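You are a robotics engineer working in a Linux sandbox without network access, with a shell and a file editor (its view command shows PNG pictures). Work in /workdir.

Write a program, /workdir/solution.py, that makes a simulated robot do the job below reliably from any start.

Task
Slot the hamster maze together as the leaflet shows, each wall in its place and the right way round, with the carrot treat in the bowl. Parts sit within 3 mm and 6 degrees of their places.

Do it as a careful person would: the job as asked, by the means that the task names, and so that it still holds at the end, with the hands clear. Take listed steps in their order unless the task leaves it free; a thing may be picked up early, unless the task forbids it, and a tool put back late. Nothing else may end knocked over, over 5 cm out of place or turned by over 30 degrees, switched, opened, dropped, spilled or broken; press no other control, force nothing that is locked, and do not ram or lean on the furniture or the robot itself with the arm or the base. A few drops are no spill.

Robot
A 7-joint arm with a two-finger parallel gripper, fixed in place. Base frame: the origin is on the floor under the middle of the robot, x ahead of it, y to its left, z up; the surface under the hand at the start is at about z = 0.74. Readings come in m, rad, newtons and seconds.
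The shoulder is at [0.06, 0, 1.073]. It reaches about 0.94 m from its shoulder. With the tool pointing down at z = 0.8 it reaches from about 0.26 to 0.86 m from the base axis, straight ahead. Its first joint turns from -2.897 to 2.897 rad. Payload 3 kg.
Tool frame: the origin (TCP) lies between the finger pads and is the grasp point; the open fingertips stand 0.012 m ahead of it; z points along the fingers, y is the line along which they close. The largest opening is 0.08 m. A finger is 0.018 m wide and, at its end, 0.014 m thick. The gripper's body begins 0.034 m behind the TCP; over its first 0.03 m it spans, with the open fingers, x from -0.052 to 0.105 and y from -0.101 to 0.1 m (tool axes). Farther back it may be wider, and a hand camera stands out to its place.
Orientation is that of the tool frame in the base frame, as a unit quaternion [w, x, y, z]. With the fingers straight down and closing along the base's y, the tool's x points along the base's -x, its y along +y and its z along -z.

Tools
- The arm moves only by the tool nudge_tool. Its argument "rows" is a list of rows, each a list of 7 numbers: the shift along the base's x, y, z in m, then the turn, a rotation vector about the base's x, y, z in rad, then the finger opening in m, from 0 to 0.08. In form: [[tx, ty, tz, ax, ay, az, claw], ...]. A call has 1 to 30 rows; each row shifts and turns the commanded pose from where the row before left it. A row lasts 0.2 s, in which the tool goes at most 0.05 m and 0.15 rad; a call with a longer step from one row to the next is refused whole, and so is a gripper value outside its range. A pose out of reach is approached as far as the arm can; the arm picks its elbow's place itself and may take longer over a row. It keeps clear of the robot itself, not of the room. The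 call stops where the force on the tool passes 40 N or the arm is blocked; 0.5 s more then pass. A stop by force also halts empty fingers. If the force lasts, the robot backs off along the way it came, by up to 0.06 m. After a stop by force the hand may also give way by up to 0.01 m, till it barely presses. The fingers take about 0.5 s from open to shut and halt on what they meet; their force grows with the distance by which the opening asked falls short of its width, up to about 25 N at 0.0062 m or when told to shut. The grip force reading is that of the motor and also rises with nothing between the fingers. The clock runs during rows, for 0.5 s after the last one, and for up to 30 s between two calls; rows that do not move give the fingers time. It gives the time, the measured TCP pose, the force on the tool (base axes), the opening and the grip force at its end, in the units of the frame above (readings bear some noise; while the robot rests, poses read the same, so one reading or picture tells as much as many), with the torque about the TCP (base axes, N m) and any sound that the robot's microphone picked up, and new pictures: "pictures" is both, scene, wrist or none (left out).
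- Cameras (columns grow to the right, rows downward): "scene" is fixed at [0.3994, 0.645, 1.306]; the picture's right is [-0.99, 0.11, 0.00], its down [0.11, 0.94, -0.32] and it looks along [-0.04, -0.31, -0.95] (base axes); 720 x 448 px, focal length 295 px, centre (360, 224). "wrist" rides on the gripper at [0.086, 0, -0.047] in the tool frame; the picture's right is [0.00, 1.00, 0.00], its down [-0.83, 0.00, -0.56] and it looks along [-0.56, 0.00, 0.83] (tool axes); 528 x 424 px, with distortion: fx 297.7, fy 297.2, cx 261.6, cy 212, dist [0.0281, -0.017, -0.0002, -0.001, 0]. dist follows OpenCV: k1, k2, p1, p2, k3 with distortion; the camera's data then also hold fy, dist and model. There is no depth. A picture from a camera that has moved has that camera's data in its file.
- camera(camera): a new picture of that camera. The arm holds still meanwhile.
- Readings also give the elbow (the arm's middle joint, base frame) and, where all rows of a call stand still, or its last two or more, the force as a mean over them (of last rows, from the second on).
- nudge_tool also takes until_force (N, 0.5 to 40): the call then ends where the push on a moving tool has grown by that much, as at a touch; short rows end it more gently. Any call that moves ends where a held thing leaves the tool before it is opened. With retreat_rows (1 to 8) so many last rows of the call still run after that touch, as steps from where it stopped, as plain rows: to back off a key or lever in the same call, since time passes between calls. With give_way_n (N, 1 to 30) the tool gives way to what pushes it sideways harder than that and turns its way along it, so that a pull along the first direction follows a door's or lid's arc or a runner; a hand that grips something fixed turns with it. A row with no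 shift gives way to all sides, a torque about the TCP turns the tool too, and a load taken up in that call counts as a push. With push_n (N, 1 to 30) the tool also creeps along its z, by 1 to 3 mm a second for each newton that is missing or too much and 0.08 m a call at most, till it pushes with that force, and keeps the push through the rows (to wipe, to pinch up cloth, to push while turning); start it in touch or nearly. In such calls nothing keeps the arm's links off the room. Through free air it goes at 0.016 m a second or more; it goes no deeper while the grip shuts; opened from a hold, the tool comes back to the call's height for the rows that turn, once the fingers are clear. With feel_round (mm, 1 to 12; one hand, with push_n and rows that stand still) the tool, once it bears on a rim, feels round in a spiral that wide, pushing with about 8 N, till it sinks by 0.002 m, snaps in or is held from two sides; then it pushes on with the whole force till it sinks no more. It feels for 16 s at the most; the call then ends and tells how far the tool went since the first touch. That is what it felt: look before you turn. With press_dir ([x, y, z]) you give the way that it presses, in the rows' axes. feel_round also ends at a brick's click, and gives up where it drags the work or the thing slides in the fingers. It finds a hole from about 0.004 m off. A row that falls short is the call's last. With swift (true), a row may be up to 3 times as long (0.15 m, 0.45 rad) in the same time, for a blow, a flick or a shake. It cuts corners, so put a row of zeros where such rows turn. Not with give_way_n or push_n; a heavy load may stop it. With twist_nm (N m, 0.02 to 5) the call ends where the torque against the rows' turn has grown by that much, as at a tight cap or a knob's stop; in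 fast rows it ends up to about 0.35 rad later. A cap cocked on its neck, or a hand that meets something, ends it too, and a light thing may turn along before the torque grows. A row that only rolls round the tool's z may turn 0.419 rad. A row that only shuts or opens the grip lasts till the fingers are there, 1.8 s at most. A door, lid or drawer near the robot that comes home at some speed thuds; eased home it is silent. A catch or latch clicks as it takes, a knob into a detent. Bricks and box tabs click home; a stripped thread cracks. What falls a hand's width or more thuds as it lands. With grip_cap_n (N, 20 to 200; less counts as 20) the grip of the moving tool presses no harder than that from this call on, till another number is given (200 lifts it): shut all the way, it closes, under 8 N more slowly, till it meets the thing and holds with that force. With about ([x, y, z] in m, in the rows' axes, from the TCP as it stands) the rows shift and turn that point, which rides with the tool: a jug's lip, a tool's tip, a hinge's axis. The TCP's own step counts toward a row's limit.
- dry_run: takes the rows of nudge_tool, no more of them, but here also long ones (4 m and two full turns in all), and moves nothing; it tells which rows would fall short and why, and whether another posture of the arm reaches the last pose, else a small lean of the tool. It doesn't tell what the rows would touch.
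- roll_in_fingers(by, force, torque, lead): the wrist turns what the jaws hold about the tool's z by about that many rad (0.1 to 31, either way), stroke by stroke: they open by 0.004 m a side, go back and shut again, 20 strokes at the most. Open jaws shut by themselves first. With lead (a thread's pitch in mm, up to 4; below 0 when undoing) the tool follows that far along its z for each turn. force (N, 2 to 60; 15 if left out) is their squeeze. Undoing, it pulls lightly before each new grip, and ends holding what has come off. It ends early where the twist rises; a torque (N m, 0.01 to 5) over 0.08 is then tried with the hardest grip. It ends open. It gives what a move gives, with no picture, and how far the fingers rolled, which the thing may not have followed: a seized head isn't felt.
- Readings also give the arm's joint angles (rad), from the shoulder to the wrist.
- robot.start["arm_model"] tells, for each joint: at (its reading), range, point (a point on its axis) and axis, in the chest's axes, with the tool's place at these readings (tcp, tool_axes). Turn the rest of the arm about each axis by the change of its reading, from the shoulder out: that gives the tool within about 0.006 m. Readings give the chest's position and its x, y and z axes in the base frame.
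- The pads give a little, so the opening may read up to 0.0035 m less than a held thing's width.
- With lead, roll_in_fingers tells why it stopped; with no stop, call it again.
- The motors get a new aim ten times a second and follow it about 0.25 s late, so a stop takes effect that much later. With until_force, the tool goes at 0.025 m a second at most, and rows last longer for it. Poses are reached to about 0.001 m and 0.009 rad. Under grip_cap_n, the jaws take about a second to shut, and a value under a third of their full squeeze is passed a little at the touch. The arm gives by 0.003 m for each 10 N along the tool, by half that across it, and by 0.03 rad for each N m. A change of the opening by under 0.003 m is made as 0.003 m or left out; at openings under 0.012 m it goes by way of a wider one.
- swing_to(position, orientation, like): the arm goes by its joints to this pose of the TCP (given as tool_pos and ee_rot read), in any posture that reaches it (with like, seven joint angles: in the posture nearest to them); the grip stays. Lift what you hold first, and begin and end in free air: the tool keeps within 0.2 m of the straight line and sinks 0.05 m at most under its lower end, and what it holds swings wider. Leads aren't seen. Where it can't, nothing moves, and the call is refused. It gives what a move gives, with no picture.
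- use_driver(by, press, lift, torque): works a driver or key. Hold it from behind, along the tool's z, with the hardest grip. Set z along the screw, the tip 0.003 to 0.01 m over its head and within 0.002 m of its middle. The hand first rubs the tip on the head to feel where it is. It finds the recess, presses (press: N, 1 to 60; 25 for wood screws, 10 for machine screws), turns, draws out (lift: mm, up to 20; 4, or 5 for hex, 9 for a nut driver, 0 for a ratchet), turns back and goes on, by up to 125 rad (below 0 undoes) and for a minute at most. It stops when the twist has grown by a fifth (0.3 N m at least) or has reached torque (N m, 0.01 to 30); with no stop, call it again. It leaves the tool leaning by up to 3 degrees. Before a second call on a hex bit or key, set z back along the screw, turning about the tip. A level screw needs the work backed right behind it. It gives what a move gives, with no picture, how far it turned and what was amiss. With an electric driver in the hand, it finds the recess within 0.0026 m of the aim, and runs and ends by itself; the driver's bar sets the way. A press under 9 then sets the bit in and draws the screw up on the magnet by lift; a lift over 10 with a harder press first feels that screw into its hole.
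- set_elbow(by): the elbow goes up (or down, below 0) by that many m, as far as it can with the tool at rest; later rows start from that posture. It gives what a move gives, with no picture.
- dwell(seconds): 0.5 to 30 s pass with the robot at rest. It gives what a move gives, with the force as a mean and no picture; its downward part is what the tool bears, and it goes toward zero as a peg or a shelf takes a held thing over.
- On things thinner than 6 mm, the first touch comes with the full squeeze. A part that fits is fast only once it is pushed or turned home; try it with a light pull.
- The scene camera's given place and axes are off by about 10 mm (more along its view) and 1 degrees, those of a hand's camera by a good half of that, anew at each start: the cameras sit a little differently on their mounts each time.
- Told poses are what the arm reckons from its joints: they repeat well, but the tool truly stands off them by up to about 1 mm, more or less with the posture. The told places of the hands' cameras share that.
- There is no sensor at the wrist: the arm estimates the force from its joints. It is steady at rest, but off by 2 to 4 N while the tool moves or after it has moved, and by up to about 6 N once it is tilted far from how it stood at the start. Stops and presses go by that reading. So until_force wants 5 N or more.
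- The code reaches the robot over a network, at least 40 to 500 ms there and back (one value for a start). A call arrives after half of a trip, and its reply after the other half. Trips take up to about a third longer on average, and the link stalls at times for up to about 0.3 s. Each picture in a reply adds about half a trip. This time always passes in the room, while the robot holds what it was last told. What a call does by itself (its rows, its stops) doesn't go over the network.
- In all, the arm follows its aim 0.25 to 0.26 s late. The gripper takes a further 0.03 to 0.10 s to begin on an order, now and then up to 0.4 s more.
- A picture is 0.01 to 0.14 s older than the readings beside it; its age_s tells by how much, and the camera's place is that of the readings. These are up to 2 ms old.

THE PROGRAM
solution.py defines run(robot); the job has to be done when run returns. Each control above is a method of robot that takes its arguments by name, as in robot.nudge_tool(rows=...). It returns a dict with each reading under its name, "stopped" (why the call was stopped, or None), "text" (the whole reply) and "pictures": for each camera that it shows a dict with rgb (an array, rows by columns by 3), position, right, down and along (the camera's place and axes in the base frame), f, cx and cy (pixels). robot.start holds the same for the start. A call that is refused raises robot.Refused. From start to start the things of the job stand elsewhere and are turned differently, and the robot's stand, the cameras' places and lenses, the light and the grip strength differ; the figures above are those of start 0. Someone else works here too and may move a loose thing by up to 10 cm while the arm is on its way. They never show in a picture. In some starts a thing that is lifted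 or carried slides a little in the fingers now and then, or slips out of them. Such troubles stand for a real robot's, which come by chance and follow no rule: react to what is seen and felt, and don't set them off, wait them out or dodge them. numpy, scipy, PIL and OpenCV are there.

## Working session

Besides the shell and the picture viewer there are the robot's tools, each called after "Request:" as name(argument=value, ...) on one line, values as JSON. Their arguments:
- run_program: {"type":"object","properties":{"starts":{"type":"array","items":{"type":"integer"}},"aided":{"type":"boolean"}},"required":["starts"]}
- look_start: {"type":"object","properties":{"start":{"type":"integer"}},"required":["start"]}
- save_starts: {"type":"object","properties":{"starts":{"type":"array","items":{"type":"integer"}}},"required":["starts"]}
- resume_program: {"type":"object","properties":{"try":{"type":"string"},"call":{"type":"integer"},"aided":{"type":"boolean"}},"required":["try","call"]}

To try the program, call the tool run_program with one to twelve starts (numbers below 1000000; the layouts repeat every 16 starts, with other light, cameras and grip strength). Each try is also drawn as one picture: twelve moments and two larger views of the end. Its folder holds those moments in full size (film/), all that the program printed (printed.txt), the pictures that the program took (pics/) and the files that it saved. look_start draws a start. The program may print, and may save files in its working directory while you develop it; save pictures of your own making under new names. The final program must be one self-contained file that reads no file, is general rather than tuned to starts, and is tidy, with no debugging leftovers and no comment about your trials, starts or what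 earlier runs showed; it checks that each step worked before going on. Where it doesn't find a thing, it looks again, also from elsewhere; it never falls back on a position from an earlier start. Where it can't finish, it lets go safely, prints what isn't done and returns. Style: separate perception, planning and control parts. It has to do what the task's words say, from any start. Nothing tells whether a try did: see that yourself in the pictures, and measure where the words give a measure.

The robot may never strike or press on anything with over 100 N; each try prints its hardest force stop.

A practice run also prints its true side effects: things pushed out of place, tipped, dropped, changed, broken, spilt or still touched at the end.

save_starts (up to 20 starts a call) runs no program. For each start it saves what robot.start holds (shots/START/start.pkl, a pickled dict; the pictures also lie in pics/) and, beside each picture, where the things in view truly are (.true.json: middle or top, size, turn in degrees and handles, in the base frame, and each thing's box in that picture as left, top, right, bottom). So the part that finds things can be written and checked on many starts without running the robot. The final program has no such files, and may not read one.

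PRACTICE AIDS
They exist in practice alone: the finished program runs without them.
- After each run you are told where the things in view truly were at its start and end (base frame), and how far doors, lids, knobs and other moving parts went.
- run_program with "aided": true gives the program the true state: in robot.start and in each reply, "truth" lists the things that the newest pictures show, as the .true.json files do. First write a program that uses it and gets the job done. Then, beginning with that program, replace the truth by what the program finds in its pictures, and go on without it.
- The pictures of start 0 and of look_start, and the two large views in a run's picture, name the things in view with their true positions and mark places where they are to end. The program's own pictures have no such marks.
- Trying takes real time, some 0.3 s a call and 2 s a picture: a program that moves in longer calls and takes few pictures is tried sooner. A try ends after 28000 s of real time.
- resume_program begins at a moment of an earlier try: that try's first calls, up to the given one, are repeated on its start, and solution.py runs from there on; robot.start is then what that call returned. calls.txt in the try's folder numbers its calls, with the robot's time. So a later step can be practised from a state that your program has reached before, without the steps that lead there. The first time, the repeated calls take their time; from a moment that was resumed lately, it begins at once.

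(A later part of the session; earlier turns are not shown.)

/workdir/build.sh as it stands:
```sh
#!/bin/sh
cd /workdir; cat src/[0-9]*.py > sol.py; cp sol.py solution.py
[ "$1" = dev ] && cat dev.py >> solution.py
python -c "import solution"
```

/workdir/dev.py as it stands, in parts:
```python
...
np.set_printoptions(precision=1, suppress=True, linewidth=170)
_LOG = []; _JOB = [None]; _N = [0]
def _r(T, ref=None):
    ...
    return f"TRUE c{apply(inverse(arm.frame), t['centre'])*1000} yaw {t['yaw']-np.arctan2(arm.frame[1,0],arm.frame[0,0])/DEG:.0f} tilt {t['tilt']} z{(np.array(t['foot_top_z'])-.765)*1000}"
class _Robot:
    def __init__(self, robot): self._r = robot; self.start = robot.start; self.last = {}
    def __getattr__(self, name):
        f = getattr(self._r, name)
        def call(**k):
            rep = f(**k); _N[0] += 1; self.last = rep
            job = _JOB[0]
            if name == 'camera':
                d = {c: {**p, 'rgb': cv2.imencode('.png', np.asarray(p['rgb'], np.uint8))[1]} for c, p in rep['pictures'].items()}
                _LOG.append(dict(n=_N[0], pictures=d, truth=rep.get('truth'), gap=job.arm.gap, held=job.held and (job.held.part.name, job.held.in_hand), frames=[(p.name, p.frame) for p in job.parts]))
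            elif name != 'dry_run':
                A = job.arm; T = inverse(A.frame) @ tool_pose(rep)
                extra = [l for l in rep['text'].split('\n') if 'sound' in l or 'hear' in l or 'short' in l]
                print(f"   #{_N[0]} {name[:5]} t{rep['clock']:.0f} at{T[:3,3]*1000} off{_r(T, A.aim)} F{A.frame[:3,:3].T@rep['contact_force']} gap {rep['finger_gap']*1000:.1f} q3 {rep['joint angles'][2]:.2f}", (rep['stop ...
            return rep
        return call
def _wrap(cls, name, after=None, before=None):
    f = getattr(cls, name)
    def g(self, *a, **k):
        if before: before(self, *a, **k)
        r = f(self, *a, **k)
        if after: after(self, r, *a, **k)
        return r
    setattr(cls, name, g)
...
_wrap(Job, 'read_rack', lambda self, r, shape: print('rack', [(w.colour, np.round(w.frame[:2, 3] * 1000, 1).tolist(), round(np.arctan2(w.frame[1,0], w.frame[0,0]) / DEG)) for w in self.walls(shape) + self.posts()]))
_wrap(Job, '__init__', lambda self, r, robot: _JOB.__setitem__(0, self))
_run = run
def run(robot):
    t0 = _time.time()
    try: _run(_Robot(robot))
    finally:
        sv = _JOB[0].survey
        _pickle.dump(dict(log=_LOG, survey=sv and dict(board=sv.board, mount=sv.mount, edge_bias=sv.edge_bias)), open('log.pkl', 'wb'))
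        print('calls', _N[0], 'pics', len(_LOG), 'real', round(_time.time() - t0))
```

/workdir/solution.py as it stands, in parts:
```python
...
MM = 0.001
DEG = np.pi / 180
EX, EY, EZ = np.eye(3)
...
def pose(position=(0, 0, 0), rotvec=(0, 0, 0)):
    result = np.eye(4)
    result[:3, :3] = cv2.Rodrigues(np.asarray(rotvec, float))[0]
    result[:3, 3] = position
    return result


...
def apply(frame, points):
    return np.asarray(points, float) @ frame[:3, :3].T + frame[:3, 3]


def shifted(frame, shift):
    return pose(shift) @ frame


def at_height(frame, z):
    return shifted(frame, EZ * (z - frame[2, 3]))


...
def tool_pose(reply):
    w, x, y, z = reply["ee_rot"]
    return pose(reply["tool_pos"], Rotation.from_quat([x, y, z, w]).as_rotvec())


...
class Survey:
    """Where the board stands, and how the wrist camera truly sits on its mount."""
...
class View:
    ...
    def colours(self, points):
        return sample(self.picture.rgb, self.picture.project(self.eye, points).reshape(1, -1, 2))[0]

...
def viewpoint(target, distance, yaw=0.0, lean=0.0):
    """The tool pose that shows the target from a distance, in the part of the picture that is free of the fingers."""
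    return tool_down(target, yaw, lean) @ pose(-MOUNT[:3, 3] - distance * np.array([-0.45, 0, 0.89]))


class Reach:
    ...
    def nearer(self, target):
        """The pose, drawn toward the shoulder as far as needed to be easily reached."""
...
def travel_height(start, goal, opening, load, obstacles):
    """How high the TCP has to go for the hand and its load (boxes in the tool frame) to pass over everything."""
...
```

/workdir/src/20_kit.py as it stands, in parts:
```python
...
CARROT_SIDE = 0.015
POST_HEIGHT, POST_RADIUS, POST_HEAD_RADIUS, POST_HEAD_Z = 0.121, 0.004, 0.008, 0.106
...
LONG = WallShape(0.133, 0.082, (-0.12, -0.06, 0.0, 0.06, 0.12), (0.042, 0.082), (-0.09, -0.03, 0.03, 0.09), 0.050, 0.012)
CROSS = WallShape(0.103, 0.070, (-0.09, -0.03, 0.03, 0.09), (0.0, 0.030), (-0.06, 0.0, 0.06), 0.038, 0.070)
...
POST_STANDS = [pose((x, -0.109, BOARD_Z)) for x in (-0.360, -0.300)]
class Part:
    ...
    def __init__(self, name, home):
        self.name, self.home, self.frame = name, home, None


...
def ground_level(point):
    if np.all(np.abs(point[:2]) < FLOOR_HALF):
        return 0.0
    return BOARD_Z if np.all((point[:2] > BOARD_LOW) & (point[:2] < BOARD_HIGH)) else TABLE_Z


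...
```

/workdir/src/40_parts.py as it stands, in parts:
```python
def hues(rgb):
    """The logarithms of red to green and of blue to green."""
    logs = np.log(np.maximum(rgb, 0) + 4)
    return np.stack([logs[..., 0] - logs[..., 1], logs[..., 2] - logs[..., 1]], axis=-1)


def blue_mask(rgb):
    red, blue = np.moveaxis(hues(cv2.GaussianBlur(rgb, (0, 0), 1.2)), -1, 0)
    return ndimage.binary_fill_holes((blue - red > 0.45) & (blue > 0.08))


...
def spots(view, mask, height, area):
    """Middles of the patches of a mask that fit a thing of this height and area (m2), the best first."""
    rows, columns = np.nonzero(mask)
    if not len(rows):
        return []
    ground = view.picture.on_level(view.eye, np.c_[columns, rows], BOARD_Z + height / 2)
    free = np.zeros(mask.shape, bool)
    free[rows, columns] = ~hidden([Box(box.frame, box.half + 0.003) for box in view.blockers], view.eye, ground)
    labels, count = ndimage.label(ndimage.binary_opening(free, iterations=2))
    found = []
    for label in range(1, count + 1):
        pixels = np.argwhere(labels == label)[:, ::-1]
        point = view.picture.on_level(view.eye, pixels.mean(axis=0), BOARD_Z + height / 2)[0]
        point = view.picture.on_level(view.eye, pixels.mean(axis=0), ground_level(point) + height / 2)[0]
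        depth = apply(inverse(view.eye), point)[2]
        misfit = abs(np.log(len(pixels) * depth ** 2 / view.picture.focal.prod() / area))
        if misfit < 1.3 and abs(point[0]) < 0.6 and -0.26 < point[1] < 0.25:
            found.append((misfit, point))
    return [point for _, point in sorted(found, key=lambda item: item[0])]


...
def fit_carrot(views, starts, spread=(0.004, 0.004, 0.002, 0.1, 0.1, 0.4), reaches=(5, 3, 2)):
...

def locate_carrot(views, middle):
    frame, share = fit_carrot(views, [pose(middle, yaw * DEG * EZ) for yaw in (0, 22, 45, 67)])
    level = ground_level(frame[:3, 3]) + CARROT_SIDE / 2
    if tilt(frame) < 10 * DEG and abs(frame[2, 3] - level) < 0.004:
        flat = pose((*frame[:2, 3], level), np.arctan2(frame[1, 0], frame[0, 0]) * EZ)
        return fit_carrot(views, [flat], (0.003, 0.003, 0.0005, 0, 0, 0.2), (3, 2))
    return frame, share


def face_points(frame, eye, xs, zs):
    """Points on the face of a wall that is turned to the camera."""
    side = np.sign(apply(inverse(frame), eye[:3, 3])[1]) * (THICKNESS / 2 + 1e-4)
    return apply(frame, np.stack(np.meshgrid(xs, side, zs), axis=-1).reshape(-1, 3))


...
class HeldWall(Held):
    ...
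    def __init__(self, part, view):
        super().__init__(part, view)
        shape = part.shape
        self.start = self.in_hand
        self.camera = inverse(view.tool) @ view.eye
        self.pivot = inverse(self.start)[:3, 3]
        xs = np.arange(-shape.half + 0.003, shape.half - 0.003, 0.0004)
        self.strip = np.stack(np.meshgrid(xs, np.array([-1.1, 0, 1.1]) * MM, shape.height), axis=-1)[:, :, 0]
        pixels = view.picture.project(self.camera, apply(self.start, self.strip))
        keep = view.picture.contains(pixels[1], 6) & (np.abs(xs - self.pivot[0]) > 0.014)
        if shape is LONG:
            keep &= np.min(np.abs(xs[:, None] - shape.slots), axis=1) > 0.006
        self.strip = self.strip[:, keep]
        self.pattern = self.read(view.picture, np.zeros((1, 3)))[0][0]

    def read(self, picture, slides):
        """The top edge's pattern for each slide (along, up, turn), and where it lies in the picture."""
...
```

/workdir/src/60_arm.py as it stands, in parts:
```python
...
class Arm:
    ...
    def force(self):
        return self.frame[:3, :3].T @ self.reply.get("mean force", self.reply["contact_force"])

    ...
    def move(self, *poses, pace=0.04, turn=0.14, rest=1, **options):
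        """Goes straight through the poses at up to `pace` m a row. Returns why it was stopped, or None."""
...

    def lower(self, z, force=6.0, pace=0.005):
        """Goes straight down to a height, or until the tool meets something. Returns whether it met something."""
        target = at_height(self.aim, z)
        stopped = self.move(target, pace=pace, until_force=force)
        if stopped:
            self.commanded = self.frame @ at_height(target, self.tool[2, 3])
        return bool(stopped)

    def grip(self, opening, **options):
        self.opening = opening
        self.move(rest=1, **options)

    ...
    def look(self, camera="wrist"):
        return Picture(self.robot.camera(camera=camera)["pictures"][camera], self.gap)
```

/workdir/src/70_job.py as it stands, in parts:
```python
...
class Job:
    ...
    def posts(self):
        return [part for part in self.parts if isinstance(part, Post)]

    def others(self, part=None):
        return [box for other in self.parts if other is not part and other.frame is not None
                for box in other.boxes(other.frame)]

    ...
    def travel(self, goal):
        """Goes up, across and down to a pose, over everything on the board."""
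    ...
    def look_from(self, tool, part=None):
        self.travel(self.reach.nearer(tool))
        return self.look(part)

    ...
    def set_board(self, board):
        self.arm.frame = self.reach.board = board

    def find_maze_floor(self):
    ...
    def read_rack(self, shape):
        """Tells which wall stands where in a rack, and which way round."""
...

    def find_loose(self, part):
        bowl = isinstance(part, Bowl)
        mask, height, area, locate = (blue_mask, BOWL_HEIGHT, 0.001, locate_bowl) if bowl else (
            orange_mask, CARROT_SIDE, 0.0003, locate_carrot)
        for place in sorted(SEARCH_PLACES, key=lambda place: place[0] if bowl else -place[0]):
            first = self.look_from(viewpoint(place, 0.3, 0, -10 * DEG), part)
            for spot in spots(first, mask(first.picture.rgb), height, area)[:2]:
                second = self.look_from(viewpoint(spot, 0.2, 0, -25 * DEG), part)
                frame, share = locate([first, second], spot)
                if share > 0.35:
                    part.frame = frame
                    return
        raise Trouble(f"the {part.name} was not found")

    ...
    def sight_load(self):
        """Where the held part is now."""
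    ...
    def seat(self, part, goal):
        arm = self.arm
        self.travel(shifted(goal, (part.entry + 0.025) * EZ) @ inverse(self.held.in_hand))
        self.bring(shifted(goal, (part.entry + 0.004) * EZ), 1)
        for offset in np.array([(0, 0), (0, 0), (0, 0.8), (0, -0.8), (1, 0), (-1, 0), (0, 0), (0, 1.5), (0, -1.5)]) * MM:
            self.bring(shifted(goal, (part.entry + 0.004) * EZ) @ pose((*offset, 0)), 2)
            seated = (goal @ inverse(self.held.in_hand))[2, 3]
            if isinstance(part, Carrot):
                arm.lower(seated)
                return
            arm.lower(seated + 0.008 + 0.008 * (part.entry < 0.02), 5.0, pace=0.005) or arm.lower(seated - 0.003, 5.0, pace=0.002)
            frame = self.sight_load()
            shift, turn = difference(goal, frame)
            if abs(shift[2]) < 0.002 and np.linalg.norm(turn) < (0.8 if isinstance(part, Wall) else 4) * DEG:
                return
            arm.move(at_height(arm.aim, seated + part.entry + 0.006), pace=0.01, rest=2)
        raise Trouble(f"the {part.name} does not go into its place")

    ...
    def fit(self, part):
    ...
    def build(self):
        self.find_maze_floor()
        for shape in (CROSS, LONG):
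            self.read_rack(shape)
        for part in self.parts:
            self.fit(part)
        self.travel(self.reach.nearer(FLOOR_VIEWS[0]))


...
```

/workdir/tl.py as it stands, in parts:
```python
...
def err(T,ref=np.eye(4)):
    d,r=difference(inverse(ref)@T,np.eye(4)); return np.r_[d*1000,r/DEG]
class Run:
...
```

View /workdir/v/a.png

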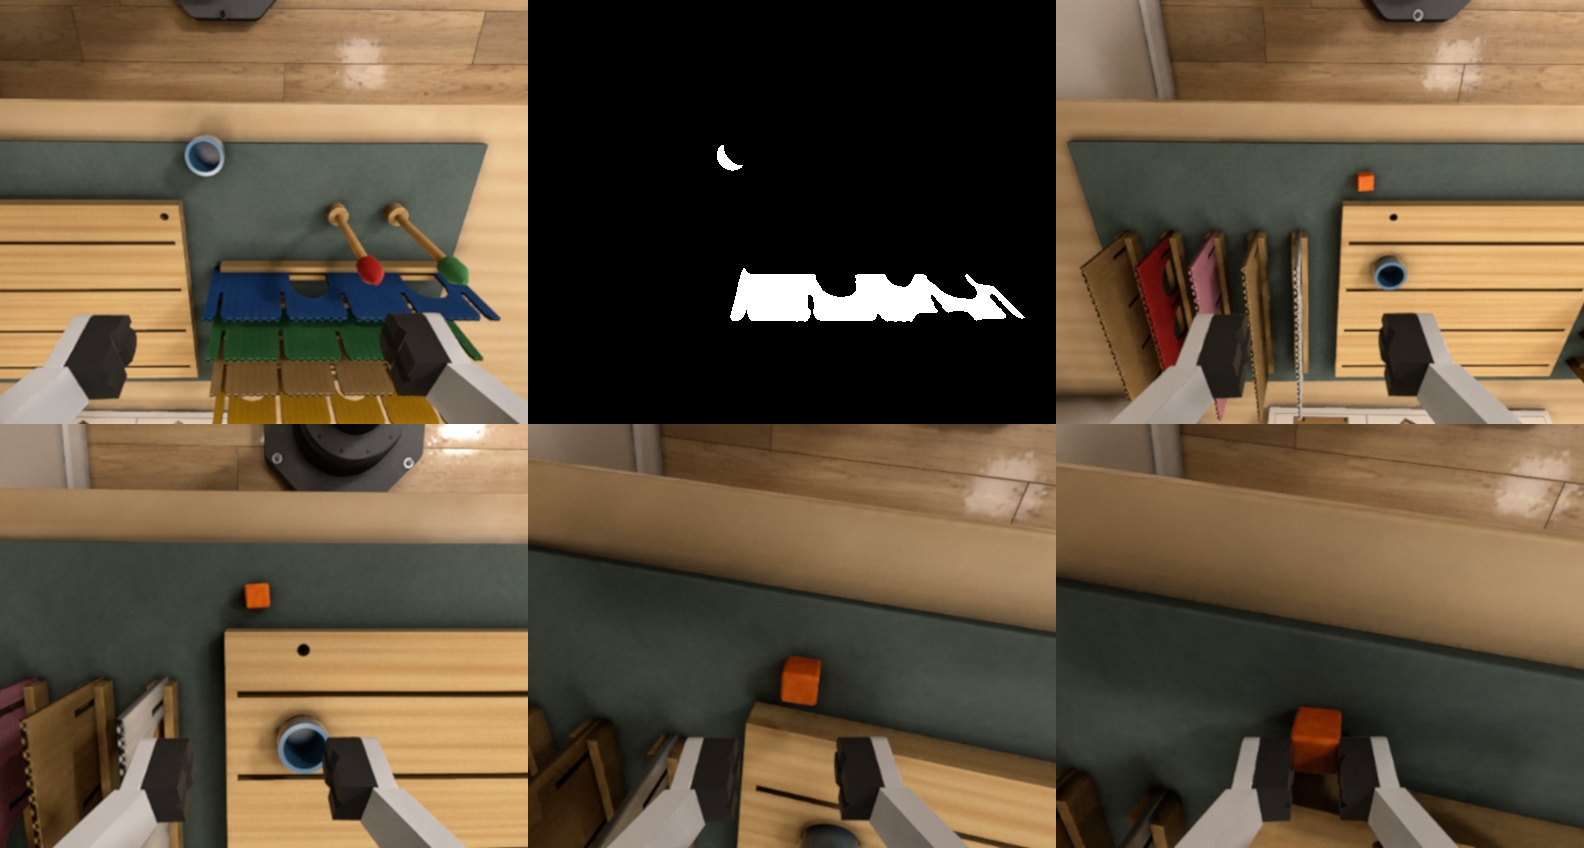

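```bash
cd /workdir && grep -n "stopped in" runs/009_start0/calls.txt | head -3; sed -n 110,116p runs/009_start0/calls.txt | cut -c1-400; python - <<'E'
p='src/60_arm.py'; s=open(p).read()
a=s.index('    def lower('); b=s.index('    def grip(')
s=s[:a]+'''    def lower(self, z, force=6.0, pace=0.005):
        """Goes straight down to a height, or until the tool meets something. Returns whether it met something."""
        return bool(self.move(at_height(self.aim, z), pace=pace, until_force=force))

    def rub(self, poses, force):
        """Goes through the poses while it presses down with a steady force."""
        self.move(*poses, push_n=force, press_dir=[0, 0, -1], rest=2)
        self.commanded = tool_pose(self.reply)

'''+s[b:]
open(p,'w').write(s)

p='src/40_parts.py'; s=open(p).read()
s=s.replace("(blue - red > 0.45) & (blue > 0.08)","(blue - red > 0.33) & (blue > 0.06)")
s=s.replace('''        pixels = np.argwhere(labels == label)[:, ::-1]
''','''        hull = cv2.convexHull(np.argwhere(labels == label)[:, ::-1].astype(np.int32))
        pixels = np.argwhere(cv2.fillConvexPoly(np.zeros(mask.shape, np.uint8), hull, 1))[:, ::-1]
''')
a=s.index('def locate_carrot('); b=s.index('def face_points(')
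s=s[:a]+'''def locate_carrot(views, middle):
    """The carrot near a point: flat on the ground, unless it fits much better askew."""
    turns = np.outer((0, 22, 45, 67), EZ) * DEG
    free = fit_carrot(views, [pose(middle, turn) for turn in turns], (0.004, 0.004, 0.004, 0.2, 0.2, 0.4))
    middle = free[0][:3, 3]
    flat = fit_carrot(views, [pose((*middle[:2], ground_level(middle) + CARROT_SIDE / 2), turn) for turn in turns],
                      (0.004, 0.004, 0.0005, 0, 0, 0.4))
    return flat if flat[1] > 0.75 * free[1] else free


'''+s[b:]
open(p,'w').write(s)

p='src/70_job.py'; s=open(p).read()
a=s.index('        if shape is LONG:\n            redness'); b=s.index('    def find_loose(')
s=s[:a]+'''
    def read_stands(self):
        """Tells which post is in which stand."""
        view = self.look_from(viewpoint((-0.33, -0.109, 0.05), 0.22, 0, 5 * DEG))
        redness = [hues(view.colours(apply(stand, (0, 0, POST_HEAD_Z)))[0])[0] for stand in POST_STANDS]
        for post in self.posts():
            post.frame = POST_STANDS[(np.argmax if post.colour == "red" else np.argmin)(redness)]

'''+s[b:]
s=s.replace("viewpoint(spot, 0.2, 0, -25 * DEG)","viewpoint(spot, 0.18, 70 * DEG)")
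s=s.replace('''        self.travel(self.reach.nearer(tool))
        return self.look(part)''','''        tool = self.reach.nearer(tool)
        self.travel(at_height(tool, max(tool[2, 3], travel_height(tool, tool, self.arm.opening, [], self.others()))))
        return self.look(part)''')
s=s.replace('''            arm.lower(seated + 0.008 + 0.008 * (part.entry < 0.02), 5.0, pace=0.005) or arm.lower(seated - 0.003, 5.0, pace=0.002)
''','''            if part.entry < 0.02 or not arm.lower(seated + 0.008, 5.0):
                arm.lower(seated - 0.003, 5.0, pace=0.002)
            if arm.tool[2, 3] > seated + 0.002 and not isinstance(part, Post):
                self.sight_load()
                tool = arm.aim
                steps = np.array([(0, 0.8), (0, -0.8), (1, 0), (0, 0.8), (-1, 0), (0, -0.8), (0, 0)]) * MM
                arm.rub([shifted(tool, goal[:3, :2] @ step) for step in steps for _ in range(2)], 4.0)
''')
s=s.replace('''        self.find_maze_floor()
        for shape in (CROSS, LONG):
            self.read_rack(shape)
        for part in self.parts:
            self.fit(part)
''','''        if self.survey is None:
            self.find_maze_floor()
            for shape in (CROSS, LONG):
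                self.read_rack(shape)
            self.read_stands()
        for part in self.parts:
            try:
                if not part.done:
                    self.fit(part)
                    part.done = True
            except Trouble as trouble:
                print("TROUBLE", part.name, trouble)
                self.held, part.frame = None, None
                self.arm.grip(max(self.arm.gap + 0.01, 0.03))
                self.arm.move(at_height(self.arm.aim, 0.17))
                spot = self.arm.tool[:3, 3] * (1, 1, 0)
                self.arm.opening = 0.08
                for yaw in (0, 90):
                    self.look_from(viewpoint(spot, 0.3, yaw * DEG))
''')
open(p,'w').write(s)
p='src/20_kit.py'; s=open(p).read()
s=s.replace("self.name, self.home, self.frame = name, home, None","self.name, self.home, self.frame, self.done = name, home, None, False")
open(p,'w').write(s)
p='dev.py'; s=open(p).read()
s=s.replace("frames=[(p.name, p.frame) for p in job.parts]))","frames=[(p.name, p.frame) for p in job.parts]))")
s=s.replace("            return rep\n","            _STATE[_N[0]] = dict(frames=[(p.frame, p.done) for p in job.parts])\n            return rep\n")
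s=s.replace("_LOG = [];","_STATE = {}; _RESUME = None; _LOG = [];")
s=s.replace("dict(log=_LOG,","dict(log=_LOG, state=_STATE,")
s=s.replace("_wrap(Job, '__init__', lambda self, r, robot: _JOB.__setitem__(0, self))",'''def _init(self, r, robot):
    _JOB[0] = self
    if _RESUME:
        import base64
        st = _pickle.loads(base64.b64decode(_RESUME)); _N[0] = st['call']
        self.survey = Survey.__new__(Survey); self.survey.__dict__.update(st['survey']); self.set_board(self.survey.board)
        for p, (f, d) in zip(self.parts, st['frames']): p.frame, p.done = f, d
_wrap(Job, '__init__', _init)''')
s=s.replace("class _Robot:\n    def __init__(self, robot): self._r = robot; self.start = robot.start; self.last = {}","""class _Robot:
    def __init__(self, robot):
        self._r = robot; self.start = robot.start; self.last = {}
        if _RESUME:
            import base64
            self.start = {**_pickle.loads(base64.b64decode(_RESUME))['start'], **robot.start}""")
s=s.replace("        _pickle.dump(dict(log=_LOG,","        _pickle.dump(dict(start={k: _JOB[0].start[k] for k in ('arm_model', 'chest position')}, log=_LOG,")
s=s.replace("""extra = [l for l in rep['text'].split('\\n') if 'sound' in l or 'hear' in l or 'short' in l]""","""extra = [l[:100] for l in rep['text'].split('\\n') if 'sound' in l or 'hear' in l or 'short' in l]""")
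s=s.replace("(rep['stopped'] or '')[:60]","(rep['stopped'] or '').replace('the force on the tool changed by as much a','TOUCH').replace('stopped in ','')[:40]")
open(p,'w').write(s)
E
cat > mkres.py <<'E'
"""mkres.py TRY CALL [extra.py] [done=n]: dev build that resumes from a logged state."""
import sys,pickle,base64,glob,os
os.system('./build.sh dev')
d=glob.glob(f'runs/{sys.argv[1]}*')[0]; call=int(sys.argv[2]); L=pickle.load(open(d+'/log.pkl','rb'))
st=L['state'][min(k for k in L['state'] if k>call)]
blob=base64.b64encode(pickle.dumps(dict(call=call,survey=L['survey'],frames=st['frames'],start=L['start']))).decode()
s=open('solution.py').read()+f"\n_RESUME = {blob!r}\n"
if len(sys.argv)>3: s+=open(sys.argv[3]).read()
open('solution.py','w').write(s); print(os.path.basename(d),[int(x[1]) for x in st['frames']])
E
./build.sh dev; python - <<'E'
from tl import *
R=Run('009')
for k in (7,8,9):
    v=R.view(k,0); print(k,np.array(spots(v,blue_mask(v.picture.rgb),.027,.001))*1000)
for ks in ((17,18),(17,19)):
    f,s=locate_carrot([R.view(k,1) for k in ks],np.array([.12,-.143,-.008])); print(err(f),s)
E
```

```text
110 154.4 s nudge_tool
111 154.5 s camera
112 155.9 s nudge_tool
113 156.9 s nudge_tool
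114 158.7 s nudge_tool
115 158.8 s camera
116 160.2 s nudge_tool
7 [[-163.79 -167.32   -2.5 ]]
8 [[-181.4  -171.12   -2.5 ]]
9 [[-171.16 -170.77   -2.5 ]]
[ 119.45 -143.22   -8.75   -0.     -0.      5.16] 0.5624391763361126
[ 119.68 -143.49   -8.77   -0.     -0.      4.29] 0.7147505168930754
```

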